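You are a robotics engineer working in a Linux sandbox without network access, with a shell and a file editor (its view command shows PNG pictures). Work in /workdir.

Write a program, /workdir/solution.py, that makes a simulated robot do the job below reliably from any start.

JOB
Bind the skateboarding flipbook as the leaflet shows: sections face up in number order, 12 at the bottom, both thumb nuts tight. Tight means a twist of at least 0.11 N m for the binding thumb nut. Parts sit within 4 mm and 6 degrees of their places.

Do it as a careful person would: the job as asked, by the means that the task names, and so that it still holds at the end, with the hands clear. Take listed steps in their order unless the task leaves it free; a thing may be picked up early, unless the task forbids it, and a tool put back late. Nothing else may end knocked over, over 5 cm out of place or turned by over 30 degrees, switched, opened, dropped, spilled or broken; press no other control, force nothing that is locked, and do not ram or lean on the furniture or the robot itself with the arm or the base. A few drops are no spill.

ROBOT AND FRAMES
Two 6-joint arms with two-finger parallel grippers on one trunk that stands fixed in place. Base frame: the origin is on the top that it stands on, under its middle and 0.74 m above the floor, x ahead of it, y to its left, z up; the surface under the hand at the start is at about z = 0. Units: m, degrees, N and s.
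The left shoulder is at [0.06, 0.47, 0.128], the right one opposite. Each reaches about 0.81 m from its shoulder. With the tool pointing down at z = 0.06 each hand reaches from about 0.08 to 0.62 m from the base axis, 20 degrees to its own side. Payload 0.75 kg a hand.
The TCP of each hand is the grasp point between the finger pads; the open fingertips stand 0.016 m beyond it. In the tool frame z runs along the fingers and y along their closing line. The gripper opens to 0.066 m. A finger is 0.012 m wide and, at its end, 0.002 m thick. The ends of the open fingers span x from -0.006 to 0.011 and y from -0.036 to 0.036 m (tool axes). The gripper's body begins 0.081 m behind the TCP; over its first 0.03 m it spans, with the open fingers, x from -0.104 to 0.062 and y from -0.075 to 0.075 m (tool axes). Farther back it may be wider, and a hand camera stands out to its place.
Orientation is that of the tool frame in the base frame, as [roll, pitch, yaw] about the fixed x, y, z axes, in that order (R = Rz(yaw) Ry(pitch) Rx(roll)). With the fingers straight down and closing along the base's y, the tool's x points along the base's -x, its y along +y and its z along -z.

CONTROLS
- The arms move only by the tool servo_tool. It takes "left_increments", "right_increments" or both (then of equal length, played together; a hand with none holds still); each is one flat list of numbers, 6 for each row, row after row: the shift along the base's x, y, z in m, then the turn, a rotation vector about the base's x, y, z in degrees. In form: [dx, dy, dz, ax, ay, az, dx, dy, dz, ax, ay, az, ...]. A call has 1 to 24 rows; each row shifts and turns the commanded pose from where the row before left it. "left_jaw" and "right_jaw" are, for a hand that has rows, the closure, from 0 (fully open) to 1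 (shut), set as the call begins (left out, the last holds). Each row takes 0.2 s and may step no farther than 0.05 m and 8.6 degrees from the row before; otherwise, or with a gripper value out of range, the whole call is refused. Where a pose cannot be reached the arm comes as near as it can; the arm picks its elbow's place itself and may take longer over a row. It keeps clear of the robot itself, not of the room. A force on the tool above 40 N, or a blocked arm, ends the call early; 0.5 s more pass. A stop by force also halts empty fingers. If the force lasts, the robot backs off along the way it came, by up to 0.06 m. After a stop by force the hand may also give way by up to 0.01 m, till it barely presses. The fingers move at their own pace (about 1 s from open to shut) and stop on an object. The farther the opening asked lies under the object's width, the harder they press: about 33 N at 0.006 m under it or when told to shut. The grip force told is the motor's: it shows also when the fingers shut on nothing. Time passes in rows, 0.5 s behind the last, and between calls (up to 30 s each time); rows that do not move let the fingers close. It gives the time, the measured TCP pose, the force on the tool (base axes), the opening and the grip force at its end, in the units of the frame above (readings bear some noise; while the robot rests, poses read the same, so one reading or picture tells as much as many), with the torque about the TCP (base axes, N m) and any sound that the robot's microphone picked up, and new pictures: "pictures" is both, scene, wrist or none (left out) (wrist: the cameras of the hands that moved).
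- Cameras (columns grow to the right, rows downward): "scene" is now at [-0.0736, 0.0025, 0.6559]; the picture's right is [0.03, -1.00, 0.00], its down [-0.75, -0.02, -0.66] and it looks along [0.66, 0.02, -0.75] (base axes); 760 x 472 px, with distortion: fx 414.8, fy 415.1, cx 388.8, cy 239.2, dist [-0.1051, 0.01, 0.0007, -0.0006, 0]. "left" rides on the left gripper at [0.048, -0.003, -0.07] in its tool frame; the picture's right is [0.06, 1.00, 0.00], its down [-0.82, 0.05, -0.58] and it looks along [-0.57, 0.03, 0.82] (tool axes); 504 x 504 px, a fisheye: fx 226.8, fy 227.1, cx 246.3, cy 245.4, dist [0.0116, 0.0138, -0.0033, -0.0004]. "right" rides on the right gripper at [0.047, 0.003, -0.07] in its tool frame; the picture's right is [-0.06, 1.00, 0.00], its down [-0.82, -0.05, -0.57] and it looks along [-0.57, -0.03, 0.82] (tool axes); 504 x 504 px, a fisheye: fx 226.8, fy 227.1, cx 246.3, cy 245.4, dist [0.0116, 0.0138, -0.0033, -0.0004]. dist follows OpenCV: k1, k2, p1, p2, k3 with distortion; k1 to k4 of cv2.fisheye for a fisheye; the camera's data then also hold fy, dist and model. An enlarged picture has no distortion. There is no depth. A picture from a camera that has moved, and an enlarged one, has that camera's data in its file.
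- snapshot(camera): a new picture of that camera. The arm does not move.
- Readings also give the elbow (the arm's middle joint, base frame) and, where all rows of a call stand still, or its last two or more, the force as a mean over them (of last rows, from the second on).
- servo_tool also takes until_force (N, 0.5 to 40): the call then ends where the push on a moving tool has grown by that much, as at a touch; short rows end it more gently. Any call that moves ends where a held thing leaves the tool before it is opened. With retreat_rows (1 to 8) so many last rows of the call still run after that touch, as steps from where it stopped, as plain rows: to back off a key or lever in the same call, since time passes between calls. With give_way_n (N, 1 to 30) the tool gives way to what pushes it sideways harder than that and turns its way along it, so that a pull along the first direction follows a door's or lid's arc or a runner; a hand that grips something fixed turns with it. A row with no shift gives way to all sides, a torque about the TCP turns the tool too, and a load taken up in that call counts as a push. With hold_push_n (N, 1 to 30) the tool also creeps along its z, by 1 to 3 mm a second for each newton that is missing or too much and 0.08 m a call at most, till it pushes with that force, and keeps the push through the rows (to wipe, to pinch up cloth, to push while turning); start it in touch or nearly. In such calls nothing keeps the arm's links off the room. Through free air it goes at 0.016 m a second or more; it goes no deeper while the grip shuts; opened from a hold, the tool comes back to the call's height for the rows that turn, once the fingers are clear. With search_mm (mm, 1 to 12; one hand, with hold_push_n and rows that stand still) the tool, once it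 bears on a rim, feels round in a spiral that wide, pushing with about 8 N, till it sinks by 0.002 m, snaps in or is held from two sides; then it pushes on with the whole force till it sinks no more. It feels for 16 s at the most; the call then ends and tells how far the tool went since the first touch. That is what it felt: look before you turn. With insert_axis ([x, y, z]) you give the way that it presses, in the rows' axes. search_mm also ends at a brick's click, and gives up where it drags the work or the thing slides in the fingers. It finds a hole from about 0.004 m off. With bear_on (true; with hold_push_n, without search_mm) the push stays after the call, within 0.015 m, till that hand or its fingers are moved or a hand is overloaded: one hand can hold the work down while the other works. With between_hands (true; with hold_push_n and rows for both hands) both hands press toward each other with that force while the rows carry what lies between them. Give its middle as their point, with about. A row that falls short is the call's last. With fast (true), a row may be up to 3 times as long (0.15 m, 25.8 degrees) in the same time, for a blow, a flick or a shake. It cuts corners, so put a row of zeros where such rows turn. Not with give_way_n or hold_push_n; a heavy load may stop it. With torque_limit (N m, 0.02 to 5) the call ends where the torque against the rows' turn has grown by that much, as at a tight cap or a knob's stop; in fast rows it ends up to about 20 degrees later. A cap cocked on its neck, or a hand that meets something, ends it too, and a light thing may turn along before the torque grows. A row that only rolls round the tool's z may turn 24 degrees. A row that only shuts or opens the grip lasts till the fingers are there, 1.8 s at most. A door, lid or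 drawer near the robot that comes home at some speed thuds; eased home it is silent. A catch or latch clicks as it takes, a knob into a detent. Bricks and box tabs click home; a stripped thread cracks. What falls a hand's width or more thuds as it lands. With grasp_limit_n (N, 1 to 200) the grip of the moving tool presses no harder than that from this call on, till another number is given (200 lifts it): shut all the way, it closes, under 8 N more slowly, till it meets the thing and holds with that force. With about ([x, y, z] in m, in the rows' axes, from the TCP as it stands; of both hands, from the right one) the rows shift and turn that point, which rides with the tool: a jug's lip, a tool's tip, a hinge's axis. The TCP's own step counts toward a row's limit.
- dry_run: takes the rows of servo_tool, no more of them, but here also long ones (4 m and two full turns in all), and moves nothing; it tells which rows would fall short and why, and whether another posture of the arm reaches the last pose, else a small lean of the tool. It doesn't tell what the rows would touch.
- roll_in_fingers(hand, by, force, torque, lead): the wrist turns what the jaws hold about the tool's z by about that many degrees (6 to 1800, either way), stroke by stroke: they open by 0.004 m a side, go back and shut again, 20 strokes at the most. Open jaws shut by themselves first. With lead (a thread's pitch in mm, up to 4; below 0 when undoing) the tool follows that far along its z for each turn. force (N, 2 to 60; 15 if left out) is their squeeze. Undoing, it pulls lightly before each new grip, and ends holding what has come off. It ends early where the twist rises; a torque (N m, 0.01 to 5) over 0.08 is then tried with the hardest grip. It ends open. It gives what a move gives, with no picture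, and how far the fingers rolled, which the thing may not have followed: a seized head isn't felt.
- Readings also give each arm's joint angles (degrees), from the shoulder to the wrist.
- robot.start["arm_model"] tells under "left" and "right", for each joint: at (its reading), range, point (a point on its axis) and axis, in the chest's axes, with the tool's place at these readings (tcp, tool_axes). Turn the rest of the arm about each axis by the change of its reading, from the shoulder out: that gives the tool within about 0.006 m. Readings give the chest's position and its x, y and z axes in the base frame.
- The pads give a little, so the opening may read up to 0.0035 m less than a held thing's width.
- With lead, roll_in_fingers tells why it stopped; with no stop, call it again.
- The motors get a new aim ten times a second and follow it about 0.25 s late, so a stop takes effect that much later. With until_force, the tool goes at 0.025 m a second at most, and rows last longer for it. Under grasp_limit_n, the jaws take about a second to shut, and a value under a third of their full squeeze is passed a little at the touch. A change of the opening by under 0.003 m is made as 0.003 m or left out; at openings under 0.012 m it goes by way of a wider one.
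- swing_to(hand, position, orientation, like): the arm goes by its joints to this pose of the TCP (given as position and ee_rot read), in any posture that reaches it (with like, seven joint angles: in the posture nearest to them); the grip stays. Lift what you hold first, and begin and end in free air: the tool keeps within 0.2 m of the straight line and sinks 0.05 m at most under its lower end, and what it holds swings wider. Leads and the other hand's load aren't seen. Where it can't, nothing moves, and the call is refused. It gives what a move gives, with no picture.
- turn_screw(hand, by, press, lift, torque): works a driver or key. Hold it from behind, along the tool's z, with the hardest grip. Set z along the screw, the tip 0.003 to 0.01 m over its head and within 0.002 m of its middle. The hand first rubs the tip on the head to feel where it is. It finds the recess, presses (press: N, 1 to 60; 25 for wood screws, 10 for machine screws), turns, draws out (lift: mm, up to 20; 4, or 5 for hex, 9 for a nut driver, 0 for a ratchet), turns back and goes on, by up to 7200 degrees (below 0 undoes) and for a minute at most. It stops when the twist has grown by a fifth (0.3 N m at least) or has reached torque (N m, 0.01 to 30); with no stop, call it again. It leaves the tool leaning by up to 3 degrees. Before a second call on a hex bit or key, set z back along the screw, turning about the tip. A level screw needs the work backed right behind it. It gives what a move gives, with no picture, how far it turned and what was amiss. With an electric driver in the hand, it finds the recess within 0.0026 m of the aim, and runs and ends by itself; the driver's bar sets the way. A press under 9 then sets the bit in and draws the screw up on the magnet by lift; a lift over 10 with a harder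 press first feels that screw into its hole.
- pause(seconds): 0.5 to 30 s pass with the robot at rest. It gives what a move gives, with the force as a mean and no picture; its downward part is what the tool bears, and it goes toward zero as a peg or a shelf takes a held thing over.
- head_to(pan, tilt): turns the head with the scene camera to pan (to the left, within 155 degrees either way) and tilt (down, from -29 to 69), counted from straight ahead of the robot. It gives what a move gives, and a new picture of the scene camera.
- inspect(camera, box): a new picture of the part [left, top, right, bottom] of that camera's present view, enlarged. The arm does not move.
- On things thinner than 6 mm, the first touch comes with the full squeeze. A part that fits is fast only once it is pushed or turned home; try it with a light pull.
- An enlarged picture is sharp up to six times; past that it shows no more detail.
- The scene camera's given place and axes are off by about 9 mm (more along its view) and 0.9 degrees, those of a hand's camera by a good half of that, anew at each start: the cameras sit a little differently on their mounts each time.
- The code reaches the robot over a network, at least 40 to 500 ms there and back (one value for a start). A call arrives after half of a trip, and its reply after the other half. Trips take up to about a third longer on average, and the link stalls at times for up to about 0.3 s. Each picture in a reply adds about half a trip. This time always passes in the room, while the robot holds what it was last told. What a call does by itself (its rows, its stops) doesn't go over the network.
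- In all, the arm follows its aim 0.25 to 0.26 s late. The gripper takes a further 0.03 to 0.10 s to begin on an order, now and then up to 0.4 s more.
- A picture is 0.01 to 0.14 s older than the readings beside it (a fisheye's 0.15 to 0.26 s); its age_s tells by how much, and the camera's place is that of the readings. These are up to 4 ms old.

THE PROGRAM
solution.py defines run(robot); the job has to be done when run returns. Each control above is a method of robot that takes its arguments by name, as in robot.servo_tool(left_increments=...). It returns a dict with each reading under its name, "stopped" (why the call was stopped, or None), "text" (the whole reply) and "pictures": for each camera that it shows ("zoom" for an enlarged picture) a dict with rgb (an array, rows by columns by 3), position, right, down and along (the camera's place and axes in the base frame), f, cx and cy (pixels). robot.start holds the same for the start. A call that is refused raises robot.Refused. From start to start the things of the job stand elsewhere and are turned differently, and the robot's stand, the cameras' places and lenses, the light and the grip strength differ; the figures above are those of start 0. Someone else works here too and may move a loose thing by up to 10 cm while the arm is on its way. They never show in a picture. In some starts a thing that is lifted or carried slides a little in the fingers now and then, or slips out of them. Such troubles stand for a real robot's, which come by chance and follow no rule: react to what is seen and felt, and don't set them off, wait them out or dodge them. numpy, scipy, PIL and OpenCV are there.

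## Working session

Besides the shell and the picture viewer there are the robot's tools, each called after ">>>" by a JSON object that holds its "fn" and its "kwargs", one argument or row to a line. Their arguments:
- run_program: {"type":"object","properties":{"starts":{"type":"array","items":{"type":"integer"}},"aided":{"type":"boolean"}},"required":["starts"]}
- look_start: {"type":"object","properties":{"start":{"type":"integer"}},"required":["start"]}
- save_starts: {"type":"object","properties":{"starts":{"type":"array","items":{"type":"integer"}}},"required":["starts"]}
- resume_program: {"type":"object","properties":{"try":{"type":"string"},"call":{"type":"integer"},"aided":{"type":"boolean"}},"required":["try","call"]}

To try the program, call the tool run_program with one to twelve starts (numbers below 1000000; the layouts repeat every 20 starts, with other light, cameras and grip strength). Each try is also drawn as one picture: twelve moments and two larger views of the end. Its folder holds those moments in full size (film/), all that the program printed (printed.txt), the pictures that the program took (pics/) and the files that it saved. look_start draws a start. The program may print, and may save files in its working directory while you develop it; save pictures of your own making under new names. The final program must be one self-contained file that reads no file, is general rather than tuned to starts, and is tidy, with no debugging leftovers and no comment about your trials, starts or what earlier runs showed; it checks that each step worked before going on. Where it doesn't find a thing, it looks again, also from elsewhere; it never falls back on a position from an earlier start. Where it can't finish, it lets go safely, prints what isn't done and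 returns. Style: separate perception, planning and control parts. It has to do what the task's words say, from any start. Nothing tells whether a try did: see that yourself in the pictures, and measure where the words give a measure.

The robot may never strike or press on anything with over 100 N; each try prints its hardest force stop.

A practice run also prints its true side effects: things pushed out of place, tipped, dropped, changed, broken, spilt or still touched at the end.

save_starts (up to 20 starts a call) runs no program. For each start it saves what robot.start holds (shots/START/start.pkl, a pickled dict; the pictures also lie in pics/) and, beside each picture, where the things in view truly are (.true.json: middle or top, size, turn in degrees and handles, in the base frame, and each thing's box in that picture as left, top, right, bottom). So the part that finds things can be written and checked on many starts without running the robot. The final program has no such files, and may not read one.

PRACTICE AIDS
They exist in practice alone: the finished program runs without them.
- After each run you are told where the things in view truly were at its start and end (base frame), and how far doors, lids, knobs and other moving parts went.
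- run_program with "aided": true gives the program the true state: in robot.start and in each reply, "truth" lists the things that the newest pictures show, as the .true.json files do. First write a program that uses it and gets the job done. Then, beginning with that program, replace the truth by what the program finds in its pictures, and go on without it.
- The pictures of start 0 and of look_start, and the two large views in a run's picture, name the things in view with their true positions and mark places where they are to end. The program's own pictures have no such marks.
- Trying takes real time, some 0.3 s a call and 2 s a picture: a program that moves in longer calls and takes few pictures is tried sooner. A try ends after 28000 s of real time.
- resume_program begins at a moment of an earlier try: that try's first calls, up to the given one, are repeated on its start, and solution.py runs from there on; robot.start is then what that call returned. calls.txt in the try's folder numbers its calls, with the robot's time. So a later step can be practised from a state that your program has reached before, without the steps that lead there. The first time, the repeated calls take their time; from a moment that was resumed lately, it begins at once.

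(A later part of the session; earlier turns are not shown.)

```bash
cd /workdir && cat src/d_edges.py src/e_survey.py | cut -c1-220
```

```text
# ---------------------------------------------------------------- perception: outlines

FINGER_TIP = np.array([[8.6, 0.1, 14.6], [-1.5, -0.2, 13.9]]) * MM  # its corners, y from the pad's plane
FINGER_BACK, FINGER_FRONT = np.array([0.34, 1, -1.93]), np.array([-0.368, 0.104, -1])
HOLE_PITCH, HOLE_RADIUS, PART_WIDTH = 37 * MM, 3 * MM, 56 * MM
HOLES = np.array([-X, X]) * HOLE_PITCH / 2


def circle_edges(centre, radius, angles):
    normals = np.stack([np.cos(angles), np.sin(angles), 0 * angles], -1)
    return np.stack([centre + normals * radius, np.cross(Z, normals), normals], 1)


def arc(way, first, last, count):
    """Angles in radians, between so many degrees from a direction."""
    return np.arctan2(way[1], way[0]) + np.radians(np.linspace(first, last, count))


class Shape:
    """A flat part. Its frame lies on its top face between the holes, y toward the spine."""

    def __init__(self, length, thickness, spine, grip_depth, colour, tint):
        self.length, self.thickness, self.spine, self.grip_depth = np.array([length, thickness, spine, grip_depth]) * MM
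        self.colour = colour
        self.tint = np.array(tint, float)  # the colour channel mix in which it outshines the mat
        self.middle = Y * (self.spine - self.length / 2)

    def outline(self, eye, step=3 * MM):
        """Points, tangents and outward normals of the silhouette seen from a point of its frame."""
        edges = []
        for normal in (X, -X, Y, -Y):
            half, extent = (PART_WIDTH / 2, self.length / 2)[::1 if normal[0] else -1]
            centre, tangent = self.middle + normal * half, np.cross(Z, normal)
            if (eye - centre) @ normal > 0:
                centre = centre - Z * self.thickness
            for along in np.linspace(2 * MM - extent, extent - 2 * MM, int(2 * extent / step) + 2):
                edges.append([centre + tangent * along, tangent, normal])
        return np.array(edges)

    def corners(self, border=0.0):
        return self.middle + np.array([X + Y, X - Y, -X - Y, Y - X]) * (np.array([PART_WIDTH, self.length, 0]) / 2 + border)

    def turned_round(self, pose):
        return pose @ level(2 * self.middle, 180)

    def rims(self, eye):
        """The same for the silhouettes of the two holes."""
        edges = np.vstack([circle_edges(hole, HOLE_RADIUS, np.linspace(0, 2 * np.pi, 16, endpoint=False)) for hole in HOLES])
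        edges[:, 2] *= -1
        edges[((eye - edges[:, 0]) * edges[:, 2]).sum(1) > 0, 0, 2] -= self.thickness
        return edges


SECTION = Shape(104, 2.5, 10, 6.5, "white", (1, 0, 0))
COVER = Shape(104, 2, 10, 5.5, "brown", (1.3, -1.3, 0))
BAR = Shape(18, 4, 9, 5, "black", (1, -1.5, 0.5))


def finger_corners(opening, sign):
    flip = np.array([1, sign, 1])
    near, far = (FINGER_TIP + Y * opening / 2) * flip
    return near, far, FINGER_BACK * flip, FINGER_FRONT * flip


def finger_outline(opening):
    edges = []
    for sign in (-1, 1):
        near, far, back, front = finger_corners(opening, sign)
        for start, way, length, normal in ((near, back, 22, Z), (near, far - near, 9, -sign * Y), (far, front, 22, -sign * Y)):
            first = 4 if way is back else 1
            edges += [[start + unit(way) * s * MM, unit(way), normal] for s in np.linspace(first, length, 14)]
    return np.array(edges)


def hidden_by_gripper(camera, points, margin=0.015):
    """Which points a hand's camera sees behind its fingers or the gripper's body."""
    if not hasattr(camera, "tool"):
        return np.zeros(np.shape(points)[:-1], bool)
    eye = camera.tool.inner(camera.pose.p)
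    rays = unit(camera.tool.inner(points) - eye)
    hidden = rays[..., 2] < 0.3
    for sign in (-1, 1):
        near, far, back, front = finger_corners(camera.opening, sign)
        inside = near + (unit(back) + unit(front)) * 10 * MM - eye
        planes = unit(np.cross([near - eye, near - eye, far - eye], [back, far - near, front]))
        planes *= np.sign(planes @ inside)[:, None]
        hidden |= (rays @ planes.T > -margin).all(-1)
    return hidden


def find_steps(camera, pixels, normals, tint, reach):
    """Where, along each outward normal, the tinted picture falls most steeply, and by how much."""
    along = np.arange(-reach - 1, reach + 1.01, 0.25)
    profiles = camera.colours(pixels[:, None] + normals[:, None] * along[None, :, None])
    falls, logs = profiles[:, :-8] - profiles[:, 8:], np.log(profiles + 20)
    ratios = logs[:, :-8] - logs[:, 8:]
    if tint is None:
        falls, ratios = np.linalg.norm(falls, axis=-1) / 1.5, np.linalg.norm(ratios, axis=-1)
    else:
        falls, ratios = falls @ tint, ratios @ tint
    along = along[4:-4]
    falls = falls * (np.abs(along - along[ratios.argmax(1)][:, None]) < 2)
    height = falls.max(1)
    weight = np.clip(falls - 0.5 * height[:, None], 0, None)
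    return (weight * along).sum(1) / (weight.sum(1) + 1e-9), height


def fit_outline(camera, pose, edges, tint, spread, reaches, least=15, masked=True, halo=0.0, within=1.0):
    """Moves a pose, within a prior spread (mm, degrees; its own axes), till its edges lie on the picture's.

    All edges may seem shifted outward alike, by about halo pixels.
    Returns the pose and the share of the visible edge points that agree with it."""
    start, spread, x = pose, np.array(spread, float), np.zeros(7)
    agreed = 0.0
    for reach in reaches:
        points = pose.outer(edges[:, 0])
        pixels = camera.project(points)
        tangents = unit(camera.project(pose.outer(edges[:, 0] + edges[:, 1] * 0.2 * MM)) - pixels)
        normals = tangents[:, ::-1] * [1, -1]
        outward = camera.project(pose.outer(edges[:, 0] + edges[:, 2] * 0.2 * MM)) - pixels
        normals *= np.sign((normals * outward).sum(1))[:, None]
        seen = camera.sees(pixels, reach + 2)
        if masked:
            seen &= ~hidden_by_gripper(camera, points)
        offsets, heights = find_steps(camera, pixels, normals, tint, reach)
        use = seen & (heights > least)
        if use.sum() < 10:
            return pose, 0.0
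        found = (pixels + normals * offsets[:, None])[use]
        scale = max(0.4 * within, reach / 6)

        def moved(x):
            return start @ Pose(x[:3] * spread[:3] * MM, turn(x[3:6] * spread[3:]))

        def misses(x):
            return ((camera.project(moved(x).outer(edges[use, 0])) - found) * normals[use]).sum(1) + x[6] * halo

        def cost(x):
            miss = misses(x) / scale
            return np.r_[np.sign(miss) * np.sqrt(np.log1p(miss ** 2)), x]

        x = least_squares(cost, x, diff_step=None, max_nfev=25, xtol=1e-4, ftol=1e-4).x
        pose = moved(x)
        agreed = (np.abs(misses(x)) < within).sum() / seen.sum()
    return pose, agreed


def search_outline(camera, pose, edges, turns, shifts, gap=0.5 * MM):
    """Among these turns and shifts of a pose, the one whose edges meet the most contrast."""
    logs = np.log(cv2.GaussianBlur(camera.rgb, (0, 0), 1.0) + 20)
    best = (-1, pose)
    for vector in turns:
        turned = pose @ Pose(R=turn(vector))
        sides = [turned.outer(edges[:, 0] + edges[:, 2] * side) + (shifts @ pose.R.T)[:, None] for side in (-gap, gap)]
        inner, outer = (np.float32(camera.project(points)) for points in sides)
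        inside, outside = (cv2.remap(logs, p[..., 0], p[..., 1], cv2.INTER_LINEAR, borderMode=cv2.BORDER_REPLICATE)
                           for p in (inner, outer))
        contrast = np.abs(inside - outside).max(-1)
        scores = (camera.sees(inner) * contrast / (contrast + 0.08)).mean(1)
        if scores.max() > best[0]:
            best = scores.max(), turned.moved(pose.R @ shifts[scores.argmax()])
    return best[1]


def locate_camera(camera, sections):
    """The true pose of a hand's camera from the sections on the mat, or None."""
    pivot, edges = Pose(camera.pose.p), []
    for pose in sections:
        way = camera.pose.p - pose.outer(SECTION.middle)
        if way[2] > 0.5 * np.linalg.norm(way):
            own = SECTION.outline(pose.inner(camera.pose.p), 6 * MM)
            edges.append(np.stack([pivot.inner(pose.outer(own[:, 0])), own[:, 1] @ pose.R.T, own[:, 2] @ pose.R.T], 1))
    if len(edges) < 3:
        return None
    fitted, agreed = fit_outline(camera, pivot, np.vstack(edges), SECTION.tint, [15] * 3 + [4] * 3, (24, 16, 10, 6, 3, 3), 35)
    log("  camera", len(edges), round(agreed, 2))
    return pivot @ fitted.inverse() @ camera.pose if agreed > 0.55 else None


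def locate_fingers(camera):
    """The camera's mount in the tool frame from the silhouettes of the fingers, and how well they fit."""
    edges = finger_outline(camera.opening)
    shade = np.log(cv2.GaussianBlur(camera.rgb[..., 1], (0, 0), 1.5) + 10)
    shifts = np.stack(np.meshgrid(*[np.arange(-16, 16.1, 1.0) * MM] * 3), -1).reshape(-1, 1, 3)

    def shades(step):
        pixels = camera.project(camera.tool.outer(edges[::3, 0] + edges[::3, 2] * step + shifts))
        return map_coordinates(shade, np.moveaxis(pixels, -1, 0)[::-1], order=0, mode="nearest")

    contrast = np.minimum(shades(1.2 * MM) - shades(-1.2 * MM), 0.8).mean(1)
    guess = camera.tool @ Pose(shifts[contrast.argmax(), 0])
    fitted, agreed = fit_outline(camera, guess, edges, np.array([0, -1.0, 0]), [3] * 3 + [0.6] * 3, (8, 4, 3), 12, False)
    return fitted.inverse() @ camera.pose, agreed


def fit_arm(hand, sightings, mount):
    """Joint offsets, stand and camera mount that explain the camera's true poses."""
    spread = np.array([3] * 6 + [15] * 3 + [0.7] * 2 + [0.3] * 3 + [0.5] * 3)

    def model(x):
        x = x * spread
        return Chain(hand.side, x[:11]), TIPS.moved(x[11:14] * MM, x[14:]) @ TIPS.inverse() @ mount

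    def misses(x):
        chain, mounted = model(x)
        errors = [(chain.tool(q) @ mounted).to(pose) for q, pose in sightings]
        return np.r_[np.ravel(np.array(errors) / ([0.6 * MM] * 3 + [0.15] * 3)), x]

    result = least_squares(misses, np.zeros(len(spread)), loss="soft_l1", f_scale=2.0)
    log("  arm", result.x * spread, "rms", np.sqrt(np.mean(result.fun[:-len(spread)] ** 2)))
    return model(result.x)


# ---------------------------------------------------------------- perception: finding things

MAT_TOP, PAD_TOP = 9 * MM, 17 * MM  # the parts are laid out on low pads on the mat
MAT_COLOUR = np.array([95.0, 130, 115])
DIGIT_STROKES = {  # pen strokes of the printed digits in mm: right, down
    "0": [[0, 3, -2, 4.5, -2.7, 8.2, -2, 12, 0, 13.4, 2, 12, 2.7, 8.2, 2, 4.5, 0, 3]],
    "1": [[-2.3, 6.9, 1.4, 3, 1.4, 13.4]],
    "2": [[-2.5, 4, 0, 2.9, 2, 4, 2.1, 6.5, -3, 13.1, 3, 13.1]],
    "3": [[-2.6, 4.1, 0, 2.9, 2.1, 4.2, 1.8, 6.9, -0.6, 7.8, 2.2, 8.5, 2.7, 11.2, 0.2, 13.2, -2.6, 12]],
    "4": [[-1.2, 3, -2, 9.5, 1.8, 9.5], [1.9, 6.5, 1.9, 13.4]],
    "5": [[2.4, 3.4, -2.2, 3, -2.2, 7.2, 0.9, 7, 2.8, 9.4, 2, 12.2, 0, 13.2, -2.6, 11.9]],
    "6": [[0.9, 3, -1.4, 6.5, -2.2, 10.6, -1.5, 12.8, 0.2, 13.4, 2.2, 11.5, 1.8, 9, 0, 8.2, -2, 9]],
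    "7": [[-3.5, 3, 1.4, 4, 0.9, 13.5], [-1.8, 7.2, 3.4, 7.2]],
    "8": [[0, 3, -2.4, 4.5, -1.8, 6.8, 2, 9.5, 2.2, 12.2, 0, 13.5, -2.4, 12, -2, 9.5, 1.8, 6.8, 2.2, 4.5, 0, 3]],
    "9": [[1.8, 7.4, -0.5, 8.2, -2.2, 6.4, -1.8, 3.8, 0.5, 3, 1.9, 3.9, 1.9, 13.5]],
}
NUMBERS = range(1, 13)


def disc(diameter):
    return cv2.getStructuringElement(cv2.MORPH_ELLIPSE, (int(diameter) | 1,) * 2)


def blobs(mask, speck, gap):
    """Outlines of a mask's patches, with gaps and specks under these sizes in pixels removed."""
    mask = cv2.morphologyEx(mask.astype(np.uint8), cv2.MORPH_CLOSE, disc(gap))
    outlines = cv2.findContours(mask, cv2.RETR_EXTERNAL, cv2.CHAIN_APPROX_NONE)[0]
    cv2.drawContours(mask, outlines, -1, 1, cv2.FILLED)
    mask = cv2.morphologyEx(mask, cv2.MORPH_OPEN, disc(speck))
    return cv2.findContours(mask, cv2.RETR_EXTERNAL, cv2.CHAIN_APPROX_NONE)[0]


def mat_balance(colours):
    """The channel gains that give the mat, the greenest thing in view, its colour in plain light."""
    colours = colours[colours[..., 1] > 40]
    greenness = colours[:, 1] / colours[:, 0]
    return MAT_COLOUR / np.median(colours[greenness > 0.9 * np.percentile(greenness, 94)], 0)


class TopView:
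    """A picture laid flat on a level plane, one pixel to a millimetre, and sorted by colour."""

    HEIGHT = PAD_TOP + 3 * MM

    def __init__(self, camera, centre, half):
        self.camera, self.corner = camera, np.array([*(centre[:2] - np.array(half)), self.HEIGHT])
        xs, ys = (np.arange(0, 2 * h, MM) for h in half)
        rgb, seen = camera.flatten(level(self.corner), xs, ys)
        seen &= ~hidden_by_gripper(camera, self.corner + np.stack(np.broadcast_arrays(xs[:, None], ys, 0.0), -1))
        rgb = cv2.GaussianBlur(rgb, (0, 0), 0.8) + 4
        red, green, blue = np.moveaxis(rgb * mat_balance(rgb[seen]), -1, 0)
        mat = seen & (green > 1.17 * red) & (green > 40) & (rgb[..., 0] < 215)
        self.on_mat = np.zeros(mat.shape, np.uint8)
        wide = np.argwhere(cv2.morphologyEx(mat.astype(np.uint8), cv2.MORPH_OPEN, disc(9)))
        if len(wide):
            cv2.fillConvexPoly(self.on_mat, np.int32(cv2.boxPoints(cv2.minAreaRect(np.int32(wide[:, ::-1])))), 1)
        other = seen & ~mat
        warmth, yellowness = (red - blue) / (red + blue), (green - blue) / (green + blue)
        self.masks = {
            "white": other & (warmth < 0.1) & (green > 135),
            "brown": other & (warmth > 0.13) & (yellowness < 0.3) & (red > 1.08 * green),
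            "black": seen & (green < 1.24 * red) & (np.abs(warmth) < 0.11) & (green < 128),
            "brass": other & (yellowness > 0.24) & (red < 1.33 * green),
        }

    def place(self, pixel):
        return self.corner + np.array([pixel[1], pixel[0], 0]) * MM

    def rectangles(self, colour, speck=9):
        """Middle, yaw of the long side from the base's y, length and width of each patch."""
        found = []
        for outline in blobs(self.masks[colour] & self.on_mat, speck, 3):
            middle, (across, down), angle = cv2.minAreaRect(outline)
            yaw = -angle if across > down else 90 - angle
            found.append((self.place(middle), (yaw + 90) % 180 - 90, max(across, down) * MM, min(across, down) * MM))
        return found

    def parts(self, shape):
        """Rough poses of the patches that have a part's colour and size."""
        size = np.sort([shape.length, PART_WIDTH])[::-1]
        found = []
        for middle, yaw, *sides in self.rectangles(shape.colour):
            if (np.abs(sides - size) < 0.14 * size + 5 * MM).all():
                yaw = yaw if shape.length > PART_WIDTH else yaw % 180 - 90
                found.append(level(middle, yaw) @ Pose(-shape.middle))
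        return found

    def strays(self, shape, known, count):
        """Poses in which a part would best explain its colour outside the known outlines, best first."""
        mask = self.masks[shape.colour]
        weight = np.where(mask, 1, -1).astype(np.float32)
        for corners in known:
            flat = self.camera.on_plane(self.camera.project(corners), self.HEIGHT) - self.corner
            inside = cv2.fillConvexPoly(np.zeros_like(self.on_mat), np.int32(flat[:, 1::-1] / MM), 1)
            weight[mask & (inside > 0)] = 0
        yaws, places, scores = np.arange(-90, 90, 5), grid(*[around(70, 1)] * 2, 0) * MM, []
        for yaw in yaws:
            beyond = (np.abs(level(0 * Z, yaw).inner(places))[:, :2] - [PART_WIDTH / 2, shape.length / 2]).max(1).reshape(141, 141).T
            face, border = np.float32(beyond < 0), np.float32((beyond > 3 * MM) & (beyond < 9 * MM))
            scores.append(cv2.filter2D(weight, -1, face / face.sum()) - cv2.filter2D(weight.clip(0), -1, border / border.sum()))
        near_mat = cv2.dilate(self.on_mat, np.ones((101, 201)), anchor=(100, 0))  # but not behind it, by the leaflet
        best, found = (np.max(scores, 0) - 0.4 * (self.on_mat == 0)) * near_mat, []
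        while len(found) < count and best.max() > 0.15:
            row, column = np.unravel_index(best.argmax(), best.shape)
            yaw = yaws[np.argmax([score[row, column] for score in scores])]
            found.append(level(self.place((column, row)), yaw) @ Pose(-shape.middle))
            log("  stray", best.max(), found[-1].p, yaw)
            cv2.circle(best, (int(column), int(row)), 50, 0, cv2.FILLED)
        return found

    def nuts(self):
        found = []
        for outline in blobs(self.masks["brass"] & self.on_mat, 11, 5):
            middle, radius = cv2.minEnclosingCircle(outline)
            if 6 < radius < 17:
                found.append(self.place(middle))
        return found

    def jig(self):
        """The jig's middle and yaw, or None."""
        for middle, yaw, length, width in self.rectangles("brown", 25):
            if 108 * MM < length < 140 * MM and 68 * MM < width < 100 * MM:
                return level(middle, yaw)
        return None


def spine_ahead(camera, pose, shape):
    """The pose of an outline, turned round if its holes show at the other end."""
    other = shape.turned_round(pose)

    def holes(pose):
        ring = np.array([X, Y, -X, -Y])
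        inner, outer = (camera.colours(camera.project(pose.outer(HOLES[:, None] + ring * radius))) @ shape.tint
                        for radius in (1 * MM, 6 * MM))
        return np.median(outer - inner)

    return other if shape is not BAR and holes(other) > holes(pose) else pose


def number_template(number):
    picture = np.zeros((128, 160), np.float32)
    digits = str(number)
    for place, digit in enumerate(digits):
        for stroke in DIGIT_STROKES[digit]:
            points = np.reshape(stroke, (-1, 2)) + [10 + 6.4 * (place - (len(digits) - 1) / 2), 0]
            cv2.polylines(picture, [np.int32(points * 8)], False, 1.0, 11)
    return cv2.GaussianBlur(cv2.resize(picture, None, fx=0.25, fy=0.25, interpolation=cv2.INTER_AREA), (0, 0), 0.7)[2:]


def read_number(camera, pose):
    """How well the print on a section matches each of the numbers."""
    rgb, _ = camera.flatten(pose, np.arange(28, 10, -0.5) * MM, np.arange(-73, -97, -0.5) * MM)
    shade = rgb[..., 0] / (np.percentile(rgb[:, :40, 0], 75) + 1)
    ink = np.float32(np.clip(0.95 - shade, 0, None))
    ink[:3], ink[:, 40:] = 0, 0
    return np.array([cv2.matchTemplate(ink, number_template(n), cv2.TM_CCOEFF_NORMED).max() for n in NUMBERS])


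class Head:
    """The scene camera, which looks over the whole mat."""

    SEEMING_TOP = PAD_TOP - 2 * MM  # their shaded sides make the sections seem smaller, and so lower
    WAYS = ((0, 55), (14, 51), (-14, 51), (0, 62))

    def __init__(self, robot):
        self.robot, self.correction, self.wide = robot, Pose(), None

    def camera(self, picture):
        camera = Camera(picture)
        camera.pose = camera.given @ self.correction
        return camera

    def top_view(self):
        return TopView(self.wide, [0.36, 0], (0.3, 0.56))

    def overviews(self):
        """The table from one way of looking after the other."""
        for pan, tilt in self.WAYS:
            self.wide = self.camera(self.robot.head_to(pan=pan, tilt=tilt)["pictures"]["scene"])
            keep("overview", self.wide)
            yield self.top_view()

    def look_closely(self, point):
        half = np.array([1, 0.62]) * max(63, self.wide.f[0] * 0.085 / np.linalg.norm(point - self.wide.pose.p))
        middle = np.clip(self.wide.project(point), half, self.wide.rgb.shape[1::-1] - half)
        box = np.r_[middle - half, middle + half].tolist()
        return self.camera(self.robot.inspect(camera="scene", box=box)["pictures"]["zoom"])

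    @staticmethod
    def measure(camera, pose, shape, height_spread):
        edges = shape.outline(pose.inner(camera.pose.p))
        pose, _ = fit_outline(camera, pose, edges, shape.tint, [15, 15, height_spread, 0.02, 0.02, 3], (20, 12, 6, 3, 3))
        return spine_ahead(camera, level(pose.p, pose.yaw), shape)

    def straighten(self, cameras, poses):
        """Corrects the camera's height and tilt so that these sections come to lie on their pads."""
        points = np.array([self.measure(c, p, SECTION, 15).outer(SECTION.middle) for c, p in zip(cameras, poses)])
        middle = points.mean(0)
        terms = np.c_[np.ones(len(points)), points[:, :2] - middle[:2]]
        height, rise_x, rise_y = least_squares(lambda x: (terms @ x - points[:, 2]) / MM, [middle[2], 0, 0], loss="soft_l1").x
        plane = Pose([*middle[:2], height], turn(np.degrees([rise_y, -rise_x, 0])))
        change = Pose([*middle[:2], self.SEEMING_TOP]) @ plane.inverse()
        self.correction = self.wide.given.inverse() @ change @ self.wide.pose
        for camera in cameras + [self.wide]:
            camera.pose = camera.given @ self.correction
        return self.top_view()
```

```bash
cd /workdir && cat src/f_close.py src/g_plan.py
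```

```text
# ---------------------------------------------------------------- perception: close views

POST_TOP, POST_RADIUS, POST_CHAMFER = 66.7 * MM, 2.5 * MM, 1 * MM
BRASS_TINT = np.array([-0.5, 1.3, -0.8])
NUT_HEIGHT, NUT_KNURL = 13 * MM, 10.2 * MM
NUT_RADIUS, NUT_FACE, NUT_COLLAR, NUT_BORE = np.array([8.9, 8.38, 6.3, 2.87]) * MM  # radii
NUT_PROPPED = 50  # its tilt in degrees where it rests on the rims of both collar and knurl
NUT_MIDDLE = -Z * NUT_KNURL / 2  # a nut's frame lies in its top face, with the collar below


def brassiness(rgb):
    logs = np.log(rgb + 10)
    return np.minimum(logs @ [-0.7, 1, -0.3], logs @ [0, 0.6, -0.6] - 0.15)


def brass_spots(camera, plane, half):
    """Places and strengths of the patches that look like a post's tip, in a part of a level plane."""
    pitch = 0.25 * MM
    xs, ys = (np.arange(-h - 6 * MM, h + 6 * MM, pitch) for h in half)
    shade = cv2.morphologyEx(brassiness(camera.flatten(plane, xs, ys)[0]), cv2.MORPH_CLOSE, disc(15))  # fills the glare
    radius = np.hypot(*np.mgrid[-18:19, -18:19]) * pitch
    spot, ring = radius < 2.3 * MM, (radius > 3 * MM) & (radius < 4.5 * MM)
    response = cv2.filter2D(shade, -1, spot / spot.sum() - ring / ring.sum())
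    rows, columns = np.nonzero((response == cv2.dilate(response, disc(17))) & (response > 0.05))
    return np.stack([xs[rows], ys[columns], 0 * xs[rows]], -1), response[rows, columns]


def fit_tips(camera, pose, places, spread):
    """A pose fitted by the far rims of the post tips at these places in it, or None."""
    away = places - pose.inner(camera.pose.p)
    edges = np.vstack([circle_edges(place - Z * POST_CHAMFER, POST_RADIUS, arc(way, -100, 100, 21)) for place, way in zip(places, away)])
    scale = camera.f[0] * MM / np.linalg.norm(away[0])
    pose, agreed = fit_outline(camera, pose, edges, BRASS_TINT, spread, (1.2 * scale, 0.6 * scale, 0.6 * scale), 4, halo=1.5)
    log("  tips", round(agreed, 2))
    return pose if agreed > 0.75 else None


def find_posts(camera, guess, reach):
    """The pose midway between the posts' tips, searched within reach of a guess, or None."""
    peaks, strength = brass_spots(camera, guess, (HOLE_PITCH / 2 + reach, reach))
    apart = peaks[None] - peaks[:, None]
    paired = (np.abs(apart[..., 0] - HOLE_PITCH) < 3.5 * MM) & (np.abs(apart[..., 1]) < 5 * MM)
    if not paired.any():
        return None
    first, second = np.unravel_index((paired * np.minimum(strength[None], strength[:, None])).argmax(), paired.shape)
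    way = apart[first, second]
    pose = guess @ level((peaks[first] + peaks[second]) / 2, np.degrees(np.arctan2(way[1], way[0])))
    pose.p = camera.pose.p + (pose.p - camera.pose.p) * HOLE_PITCH / np.linalg.norm(way)
    return fit_tips(camera, pose, HOLES, [2, 2, 4, 0.01, 0.01, 3])


def find_post(camera, guess, reach):
    """The tip of one post, at the height of a guess and within reach of it, or None."""
    peaks, strength = brass_spots(camera, level(guess), (reach, reach))
    strength = strength * (np.linalg.norm(peaks, axis=1) < reach)
    if not strength.any():
        return None
    pose = fit_tips(camera, level(guess + peaks[strength.argmax()]), np.zeros((1, 3)), [2, 2] + [0.01] * 4)
    return None if pose is None else pose.p


def fit_lying(camera, pose, shape):
    """A part that lies about level near a pose, or None."""
    pose, agreed = fit_outline(camera, pose, shape.outline(pose.inner(camera.pose.p)), shape.tint,
                               [6, 6, 3, 0.1, 0.1, 3], (16, 10, 6, 3, 3), 10, halo=0.5)
    log("  lying", round(agreed, 2))
    return level(pose.p, pose.yaw) if agreed > 0.7 else None


def looks_like(camera, pose, part):
    """Whether the face in this pose has a part's colour and bears its number."""
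    shape = part.shape
    face = pose.outer(shape.middle + grid(around(10, 4) * MM, around(0.3, 0.1) * shape.length, 0))
    red, green, blue = (np.median(camera.colours(camera.project(face)), 0) + 4) * mat_balance(camera.rgb + 4)
    log("  warmth", round((red - blue) / (red + blue), 2), round(green))
    if (red > 1.33 * blue) != (shape is COVER) or (shape is BAR and green > 135):
        return False
    if part.number is None:
        return True
    scores = np.max([read_number(camera, pose @ Pose(Y * along)) for along in around(3, 3) * MM], 0)
    log("  number", part.number, scores.argmax() + 1, round(scores[part.number - 1], 2), round(scores.max(), 2))
    return scores[part.number - 1] > max(0.5, scores.max() - 0.02)


def lies_in_place(camera, place, part):
    """Whether a part lies on top of the stack, at its place."""
    pose, agreed = fit_outline(camera, place, part.shape.outline(place.inner(camera.pose.p)), None,
                               [1.5, 1.5, 0.5, 0.2, 0.2, 1], (6, 4, 3, 3), 8, halo=0.5, within=1.2)
    log("  in place", round(agreed, 2), aside(pose.outer(HOLES) - place.outer(HOLES)) / MM)
    return agreed > 0.7 and aside(pose.outer(HOLES) - place.outer(HOLES)).max() < 4 * MM and looks_like(camera, pose, part)


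def seek_card(camera, guess, part, heights):
    """The pose, if any, of a card that lies anyhow with its middle at about one of these heights near a guess."""
    shape, eye = part.shape, guess.inner(camera.pose.p)
    centring = np.array([shape.middle, 0 * Z, 0 * Z])
    outline = shape.outline(eye, 5 * MM) - centring
    edges = np.vstack([outline, shape.rims(eye) - centring])
    middle, yaws, shifts = guess.outer(shape.middle), grid(0, 0, around(18, 3)), grid(*[around(18, 2)] * 2, 0) * MM
    rough, fits = [], []
    for height, pitch, roll in product(heights, around(18, 9), around(12, 12)):
        start = level([*middle[:2], height], guess.yaw) @ Pose(R=turn([pitch, roll, 0]))
        start = search_outline(camera, start, outline[::2], yaws, shifts, 1.5 * MM)
        rough.append(fit_outline(camera, start, outline, None, [3, 3, 5, 5, 5, 3], (7, 4, 3), 8))
    for (pose, _), yaw in product(sorted(rough, key=lambda fit: -fit[1])[:30], (0, 180)):
        fits.append(fit_outline(camera, pose @ level(0 * Z, yaw), edges, None, [3, 3, 3, 3, 3, 3], (4, 3, 3), 8))
    for pose, agreed in sorted(fits, key=lambda fit: -fit[1])[:20]:
        pose = pose @ Pose(-shape.middle)
        log("  sought", round(agreed, 2), pose.outer(shape.middle) / MM, round(pose.yaw, 1), round(pose.tilt, 1))
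        if agreed > (0.5 if part.number else 0.7) and looks_like(camera, pose, part):
            return [pose]
    return []


def seek_bar(camera, guess):
    """The poses, along the line of sight, of the dark patch near a guess that is most like the bar."""
    return [level(camera.on_plane(camera.project(pose.p), height), pose.yaw)
            for pose in TopView(camera, guess.p, (0.13, 0.13)).strays(BAR, [], 1) for height in np.arange(13, 75, 12) * MM]


def refine_lying(camera, guesses, shape):
    """The best fit to an enlarged picture from these rough poses, or None; level where that fits as well."""
    fits = []
    for guess, tilt in product(guesses, (0.1, 6)):
        eye, centre = guess.inner(camera.pose.p), guess @ Pose(shape.middle)
        edges = np.vstack([shape.outline(eye, 2 * MM), shape.rims(eye)]) - [shape.middle, 0 * Z, 0 * Z]
        scale = camera.f[0] * MM / np.linalg.norm(eye)
        centre, agreed = fit_outline(camera, centre if tilt > 1 else level(centre.p, centre.yaw), edges, None, [4, 4, 6, tilt, tilt, 5],
                                     np.array([4, 2.5, 1.5, 0.8, 0.8]) * scale, 8, halo=1.0, within=0.4 * scale)
        fits.append((agreed - 0.01 * tilt, centre))
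    agreed, centre = max(fits, key=lambda fit: fit[0])
    log("  refined", round(agreed, 2), centre.p / MM, round(centre.yaw, 1), round(centre.tilt, 1))
    lowest = MAT_TOP + shape.thickness
    if centre.p[2] < lowest + 2 * MM:
        centre.p = camera.on_plane(camera.project(centre.p), lowest)
    return centre @ Pose(-shape.middle) if agreed > 0.45 else None


def fit_held(camera, held, shape, slide=8, pivot=12):
    """The pose in the tool frame of a part that may have slid (mm) and pivoted (degrees) from a guess, or None."""
    across, up = Y * np.sign(held.R[1, 0]), unit(held.R[:, 2] * [1, 0, 1])
    pose = camera.tool @ Pose(held.p * [1, 0, 1], np.c_[across, np.cross(up, across), up])
    eye = pose.inner(camera.pose.p)
    edges = np.vstack([shape.outline(eye, 4 * MM), shape.rims(eye)])
    shifts = grid([-0.4, 0.4], np.arange(-slide, slide + 0.1, 0.5), np.arange(-0.75 * slide, slide, 1.5)) * MM
    pose = search_outline(camera, pose, edges, grid(np.arange(-pivot, pivot + 1, 3), 0, 0), shifts)
    eye = pose.inner(camera.pose.p)
    edges = np.vstack([shape.outline(eye, 2 * MM), shape.rims(eye)])
    pose, agreed = fit_outline(camera, pose, edges, None, [0.7, 0.7, 1.5, 3, 0.6, 0.8], (5, 3, 3), 5)
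    log("  held", round(agreed, 2), held.to(camera.tool.inverse() @ pose) / [MM, MM, MM, 1, 1, 1])
    return camera.tool.inverse() @ pose if agreed > 0.5 else None


def fit_nut(camera, guess, reach, rise, tilt):
    """A nut's pose, at the middle of its top face, or None. It may be so far (mm, degrees) off a guess."""
    eye = guess.inner(camera.pose.p)
    pose = guess @ level(0 * Z, np.degrees(np.arctan2(eye[1], eye[0])))
    edges = np.vstack([circle_edges(0 * Z, NUT_FACE, arc(X, 95, 265, 24)),
                       circle_edges(0 * Z, NUT_BORE, arc(X, 0, 345, 24)) * [[1], [1], [-1]],
                       circle_edges(-Z * NUT_KNURL, NUT_RADIUS, arc(X, -45, 45, 10))])
    across = np.arange(-reach, reach + 0.1, 0.6)
    pose = search_outline(camera, pose, edges, grid(0, around(tilt, 5), 0), grid(across, across, around(rise, 1.5)) * MM)
    scale = camera.f[0] * MM / np.linalg.norm(pose.p - camera.pose.p)
    spread = [1, 1, min(rise, 1.5), min(tilt, 1), min(tilt, 3), 0.01]
    pose, agreed = fit_outline(camera, pose, edges, None, spread, (0.8 * scale, 0.5 * scale, 0.5 * scale), 5, False, within=0.25 * scale)
    log("  nut", round(agreed, 2), pose.p / MM, pose.R[:2, 2] * 57, camera.tool.inner(pose.p) / MM)
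    return pose if agreed > 0.65 else None


def nut_edges(eye):
    """The rims and flanks of a nut that show from a point of its frame."""
    rims = ((NUT_BORE, 0), (NUT_FACE, 0), (NUT_RADIUS, NUT_KNURL), (NUT_COLLAR, NUT_HEIGHT), (NUT_BORE, NUT_HEIGHT))
    flanks = [[side[0] - Z * depth * MM, Z, Z] for side in circle_edges(0 * Z, NUT_RADIUS, arc(eye, -90, 90, 2)) for depth in (2, 4, 6, 8)]
    edges = np.vstack([circle_edges(-Z * depth, radius, arc(eye, 0, 345, 24)) for radius, depth in rims] + [flanks])
    views = unit(eye - edges[:, 0])
    edges[:, 2] = unit(np.cross(edges[:, 1], views))
    rays = edges[:, None, 0] + views[:, None] * np.arange(1, 20)[:, None] * MM
    depths = -rays[..., 2]
    inside = (depths > 0) & (depths < NUT_HEIGHT) & (aside(rays) < np.where(depths < NUT_KNURL, NUT_FACE, NUT_COLLAR))
    return edges[~inside.any(1)]


def on_side(nut):
    return 30 < nut.tilt < 150


def nut_depth(axes):
    """How far a nut that is turned so reaches down from the middle of its knurl."""
    up, across = axes[2, 2], np.hypot(*axes[2, :2])
    return max(NUT_RADIUS * across + NUT_KNURL / 2 * abs(up), NUT_COLLAR * across + (NUT_HEIGHT - NUT_KNURL / 2) * up)


def fit_lying_nut(camera, guess, reach):
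    """The pose of a nut that lies turned about like a guess, within so many millimetres of it, and how well it fits."""
    def edges(centre):
        return nut_edges(centre.inner(camera.pose.p) + NUT_MIDDLE) - [NUT_MIDDLE, 0 * Z, 0 * Z]

    centre = guess @ Pose(NUT_MIDDLE)
    centre = search_outline(camera, centre, edges(centre), [0 * Z], grid(*[around(reach, 0.6)] * 2, 0) * MM @ centre.R)
    scale = camera.f[0] * MM / np.linalg.norm(centre.p - camera.pose.p)
    centre, agreed = fit_outline(camera, centre, edges(centre), None, [1, 1, 1, 1, 5 if on_side(guess) else 1, 1],
                                 np.array([0.8, 0.5, 0.5]) * scale, 5, False, within=0.25 * scale)
    return centre @ Pose(-NUT_MIDDLE), agreed


def seek_nut(camera, middle, floors):
    """The pose of a nut near a point, on one of these heights: upright, upside down, on its side or propped. Or None."""
    turns = [np.eye(3), turn(X * 180)] + [turn(Z * yaw) @ turn(X * tilt) for tilt in (NUT_PROPPED, 90) for yaw in range(0, 360, 15)]
    fits = [fit_lying_nut(camera, Pose(camera.on_plane(camera.project(middle), floor + nut_depth(axes)), axes) @ Pose(-NUT_MIDDLE), 14)
            for floor, axes in product(floors, turns)]
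    seek_nut.fits = fits  # dev
    pose, agreed = max(fits, key=lambda fit: fit[1])
    log("  nut sought", round(agreed, 2), pose.p / MM, pose.R[:, 2], np.array([max([f[1] for f in fits if abs(f[0].tilt - lo) < 20]) for lo in (0, 50, 90, 180)]))
    return pose if agreed > 0.7 else None


# ---------------------------------------------------------------- planning

LEAN = 20  # degrees by which the fingers point away from their own shoulder
FINGER_END = np.array([[11, 0, 16], [-6, 0, 16]]) * MM  # its corners in the tool frame
NUT_GRIP = 7 * MM  # of an upright tool over a nut's top
GRIPPER_FRONT = grid(np.linspace(-104, 62, 12), np.linspace(-75, 75, 11), -81) * MM  # its body's face in the tool frame
NUT_OPENING = 28 * MM
NUT_HOLD = np.array([3, 0, 9]) * MM  # where in the tool frame a nut is held to be turned over
TAKING_LEAN, LAYING_LEAN = 30, -45  # between these it is turned over
STROKE = 240  # degrees that a nut is turned in one grip
CARRY_HEIGHT = 100 * MM
JIG_FLOOR, JIG_RIM = 25 * MM, 31 * MM
PAD_SHARE = np.array([0.4, 0.7])  # of its part's width and length
CALIBRATION_VIEWS = (  # ahead of and outward from the mat's middle, height, lean, yaw
    (0, 0.3, 0.09, 20, 0), (0, 0.25, 0.14, 20, 0), (0.09, 0.19, 0.11, 25, 0), (-0.09, 0.25, 0.13, 10, -60),
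    (-0.09, 0.2, 0.1, 0, 0), (-0.07, 0.1, 0.13, 0, 0), (-0.07, 0.1, 0.13, 20, 0))


def attitude(hand, lean, yaw=0.0):
    """Fingers down and closing along x, with the camera on the side away from the shoulder."""
    s = hand.chain.sign
    return turn(Z * yaw) @ turn(X * s * lean) @ np.array([[0, s, 0], [s, 0, 0], [0, 0, -1.0]])


def upright(axes):
    """Tool axes with the same closing line, and the fingers straight down."""
    return np.c_[np.cross(axes[:, 1], -Z), axes[:, 1], -Z]


def parking_pose(hand):
    return Pose([0.28, -0.36 * hand.chain.sign, 0.22], attitude(hand, 10))


def calibration_poses(hand, middle):
    out = -hand.chain.sign
    return [Pose([middle[0] + ahead, middle[1] + out * aside, z], attitude(hand, lean, yaw * out))
            for ahead, aside, z, lean, yaw in CALIBRATION_VIEWS]


def best_first(choices):
    """Choices that begin with their merit, sorted by it and without it."""
    return [choice[1:] for choice in sorted(choices, key=lambda choice: -choice[0])]


def opening_for(width):
    return min(width + 16 * MM, FULL_OPENING)


def finger_height(tool):
    return tool.outer(FINGER_END)[:, 2].min()


def at_height(tool, height):
    return tool.moved(Z * (height - finger_height(tool)))


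def aloft(tool):
    return at_height(tool, max(finger_height(tool), CARRY_HEIGHT))


def way_between(grip, release):
    return [aloft(grip), grip, aloft(grip), aloft(release), release]


def grip_pose(hand, part, lean=LEAN, depth=6 * MM):
    """The tool pose that takes a flat part by its long edges, in line with its holes.

    The middle of the fingers' ends lies so deep under the part's top."""
    axes = attitude(hand, lean)
    return part @ Pose(-Z * depth - axes @ (FINGER_END.mean(0) + X * MM), axes)


def viewing_pose(hand, lean, part):
    return aloft(grip_pose(hand, part, lean))


def reach_to_spare(hand, poses):
    return min(hand.chain.margin(pose) for pose in poses + [aloft(pose) for pose in poses])


def part_grips(hands, part, goal, best_lean=LEAN):
    """Hands and leans that reach both a part and its goal, best first."""
    merits = {}
    for hand, lean in product(hands, range(-20, 31, 10)):
        spare = reach_to_spare(hand, [grip_pose(hand, pose, lean) for pose in (part, goal)])
        if spare > -3:
            merits[hand, lean] = min(spare, 8) - 0.1 * abs(lean - best_lean) - 5 * np.linalg.norm(part.p - hand.chain.shoulder)
    return sorted(merits, key=merits.get, reverse=True)


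def grip_stations(shape):
    """Frames on a part whose x the fingers may close along, and the part's width there."""
    if shape is BAR:
        return [level(X * along, yaw) for along in around(20, 10) * MM for yaw in (-90, 90)], shape.length
    return [Pose(shape.middle + Y * along) for along in np.linspace(-1, 1, 9) * (shape.length / 2 - 5 * MM)], PART_WIDTH


def stray_grips(hands, part, homes, obstacles):
    """Ways to lay a stray part, which may be tilted, on a pad, best first: hand, grip, release, the pad and the width.

    Where something lies close under the part, the fingers take it by the top of its edges."""
    shape, choices = part.shape, []
    stations, width = grip_stations(shape)
    for station in stations:
        spot = part.pose @ station
        underside = spot.outer(grid([-width / 2, width / 2], 0, -shape.thickness))[:, 2].min()
        higher = obstacles[obstacles[:, 2] > underside - 3 * MM]
        fingers = spot.outer([side * X * out for side in (-1, 1) for out in (width / 2, opening_for(width) / 2 + MM)])
        fingers = (fingers[:, None] + np.outer([-5, 0, 5], spot.R[:, 1]) * MM).reshape(-1, 3)
        room = (aside(fingers[:, None] - higher) - 0.5 * (higher[:, 2] - underside).clip(0)).min()
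        lying = level([*spot.p[:2], underside + shape.thickness], spot.yaw)
        for home in homes:
            for hand, lean in part_grips(hands, lying, home @ station, 0)[:2]:
                grip = at_height(grip_pose(hand, lying, lean), underside - np.clip(room - 2 * MM, 0, 2 * MM))
                release = home.moved(Z * MM) @ station @ lying.inverse() @ grip
                merit = min(room, 6 * MM) - 0.04 * aside(station.p - shape.middle) - 0.03 * MM * abs(lean)
                merit -= 0.004 * aside(home.p - spot.p) + 0.1 * MM * max(0, 8 - reach_to_spare(hand, [grip, release]))
                choices.append((merit, hand, grip, release, home, width * aside(spot.R[:, 0])))
    return best_first(choices)


def nut_grip_pose(top, axes):
    return Pose(top - Z * 4.5 * MM - axes[:, 2] * (NUT_GRIP + 4.5 * MM), axes)


def footprint(pose, shape, border, share=1.0):
    """Points that cover a part's place, or a share of its width and length, and a border round that."""
    half = np.array([PART_WIDTH, shape.length]) * share / 2 + border
    return pose.outer(shape.middle + grid(*[np.linspace(-h, h, int(h / MM)) for h in half], 0))


def clearance(points, obstacles):
    """How far points stay beside or above the tops of the obstacles."""
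    apart = points[:, None] - obstacles
    return np.maximum(aside(apart), apart[..., 2]).min(initial=1.0)


def ease(hand, tool, obstacles):
    """How easily a hand gets into a pose, from 0 (just) to 15. Its body must clear the book and stay short of the leaflet."""
    body, tall = tool.outer(GRIPPER_FRONT), obstacles[obstacles[:, 2] > JIG_FLOOR]
    return min(15, reach_to_spare(hand, [tool]) + 3, hand.chain.joints(tool)[4] - 15,
               clearance(body, tall[::7]) / MM - 10, (obstacles[:, 0].max() - body[:, 0].max()) / MM + 65)


def nut_views(hands, top, obstacles):
    """Hands and tool poses from which the camera sees a nut past the obstacles, best first."""
    choices, close = [], obstacles[aside(obstacles - top) < 70 * MM]
    for hand, yaw in product(hands, range(0, 360, 30)):
        axes = attitude(hand, 5, yaw)
        back = -axes @ hand.mount.R[:, 2]
        tool = Pose(top + back * (CARRY_HEIGHT + 90 * MM - top[2]) / back[2] - axes @ hand.mount.p, axes)
        sight = clearance(top + np.outer(np.arange(25, 90, 5), back) * MM, close) / MM
        choices.append((ease(hand, tool, obstacles) + min(sight, 18) - 10 * aside(top - hand.chain.shoulder), hand, tool))
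    return best_first(choices)


def nut_grips(hands, nut, post, obstacles):
    """Hands and tool axes that take a nut to a post with room for the fingers, best first."""
    choices, high = [], obstacles[obstacles[:, 2] > nut[2] - NUT_HEIGHT + 2 * MM]
    for hand, lean, yaw in product(hands, (0, 10, 20, 30), range(-165, 181, 15)):
        axes = attitude(hand, lean, yaw)
        spare = min(ease(hand, nut_grip_pose(top, axes), obstacles) for top in (nut, post + Z * NUT_HEIGHT))
        fingers = nut + np.outer([-30, -18, 18, 30], axes[:, 1]) * MM
        room = aside(fingers[:, None] - high).min() / MM
        if spare > 0:
            choices.append((spare + 2 * min(room, 20) - 0.4 * lean - 0.02 * abs(yaw), hand, axes))
    return best_first(choices)


def holding_pose(middle, axes):
    return Pose(middle - axes @ NUT_HOLD, axes)


def turning_place(hand, spots, obstacles):
    """How well, on which spot and at what yaw a hand can both lay down and take up a nut that it turns over."""
    def merit(spot, yaw):
        tools = [holding_pose(spot + Z * NUT_RADIUS, attitude(hand, lean, yaw)) for lean in (TAKING_LEAN, LAYING_LEAN)]
        return min(ease(hand, tool, obstacles) for tool in tools) - 10 * abs(spot[1]) + 0.01 * hand.chain.joints(tools[1])[4]

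    return max(((merit(spot, yaw), spot, yaw) for spot, yaw in product(spots, range(0, 360, 30))), key=lambda place: place[0])


def turning_grip(nut, axes):
    """The tool pose round a toppled nut, with the fingers just clear of what it lies on."""
    grip = holding_pose(nut.outer(NUT_MIDDLE), axes)
    return at_height(grip, max(finger_height(grip), nut.outer(NUT_MIDDLE)[2] - nut_depth(nut.R) - 1.2 * MM))


def turning_ways(hands, nut, spots, obstacles):
    """Ways to lay a toppled nut on a free spot, upright or as near to that as may be, best first.

    Each is a hand, its axes as it takes the nut, its axes as it lays it down, and the spot."""
    choices, close = [], obstacles[aside(obstacles - nut.p) < 50 * MM]
    close = close[close[:, 2] > nut.outer(NUT_MIDDLE)[2] - nut_depth(nut.R) + 3 * MM]
    yaws = np.degrees(np.arctan2(nut.R[1, 2], nut.R[0, 2])) + np.arange(0, 360, 90 if on_side(nut) else 15)
    for hand in hands:
        worth, spot, facing = turning_place(hand, spots, obstacles)
        goals = np.array([Z, -attitude(hand, 0, facing)[:, 0], -Z])  # for the nut's axis, each one turn from the last
        for lean, yaw in product(range(0, TAKING_LEAN + 1, 10), yaws):
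            grip = turning_grip(nut, attitude(hand, lean, yaw))
            room = clearance(grip.outer(finger_outline(NUT_OPENING)[:, 0]), close) / MM
            for other, spin in [(LAYING_LEAN, 0), (TAKING_LEAN, 0), *product([lean], range(0, 360, 90))]:
                laying = attitude(hand, other, facing + spin)
                nearness = goals @ laying @ grip.R.T @ nut.R[:, 2]
                if nearness.max() > 0.89:
                    spare = min(worth, ease(hand, grip, obstacles), ease(hand, holding_pose(spot + Z * NUT_RADIUS, laying), obstacles))
                    merit = 8 * min(room, 4.5) + min(room, 8) + 0.3 * spare - 10 * nearness.argmax() + 40 * min(nearness.max(), 0.97)
                    choices += [(merit, hand, grip.R, laying, spot)] * int(spare > 0)
    return best_first(choices)


def driving_pose(hand, top):
    """The upright tool pose round a nut, wound back for a stroke."""
    q = hand.chain.joints(nut_grip_pose(top + Z * 2 * MM, attitude(hand, 0)))
    q[5] = -hand.chain.sign * STROKE / 2
    return hand.chain.tool(q)
```

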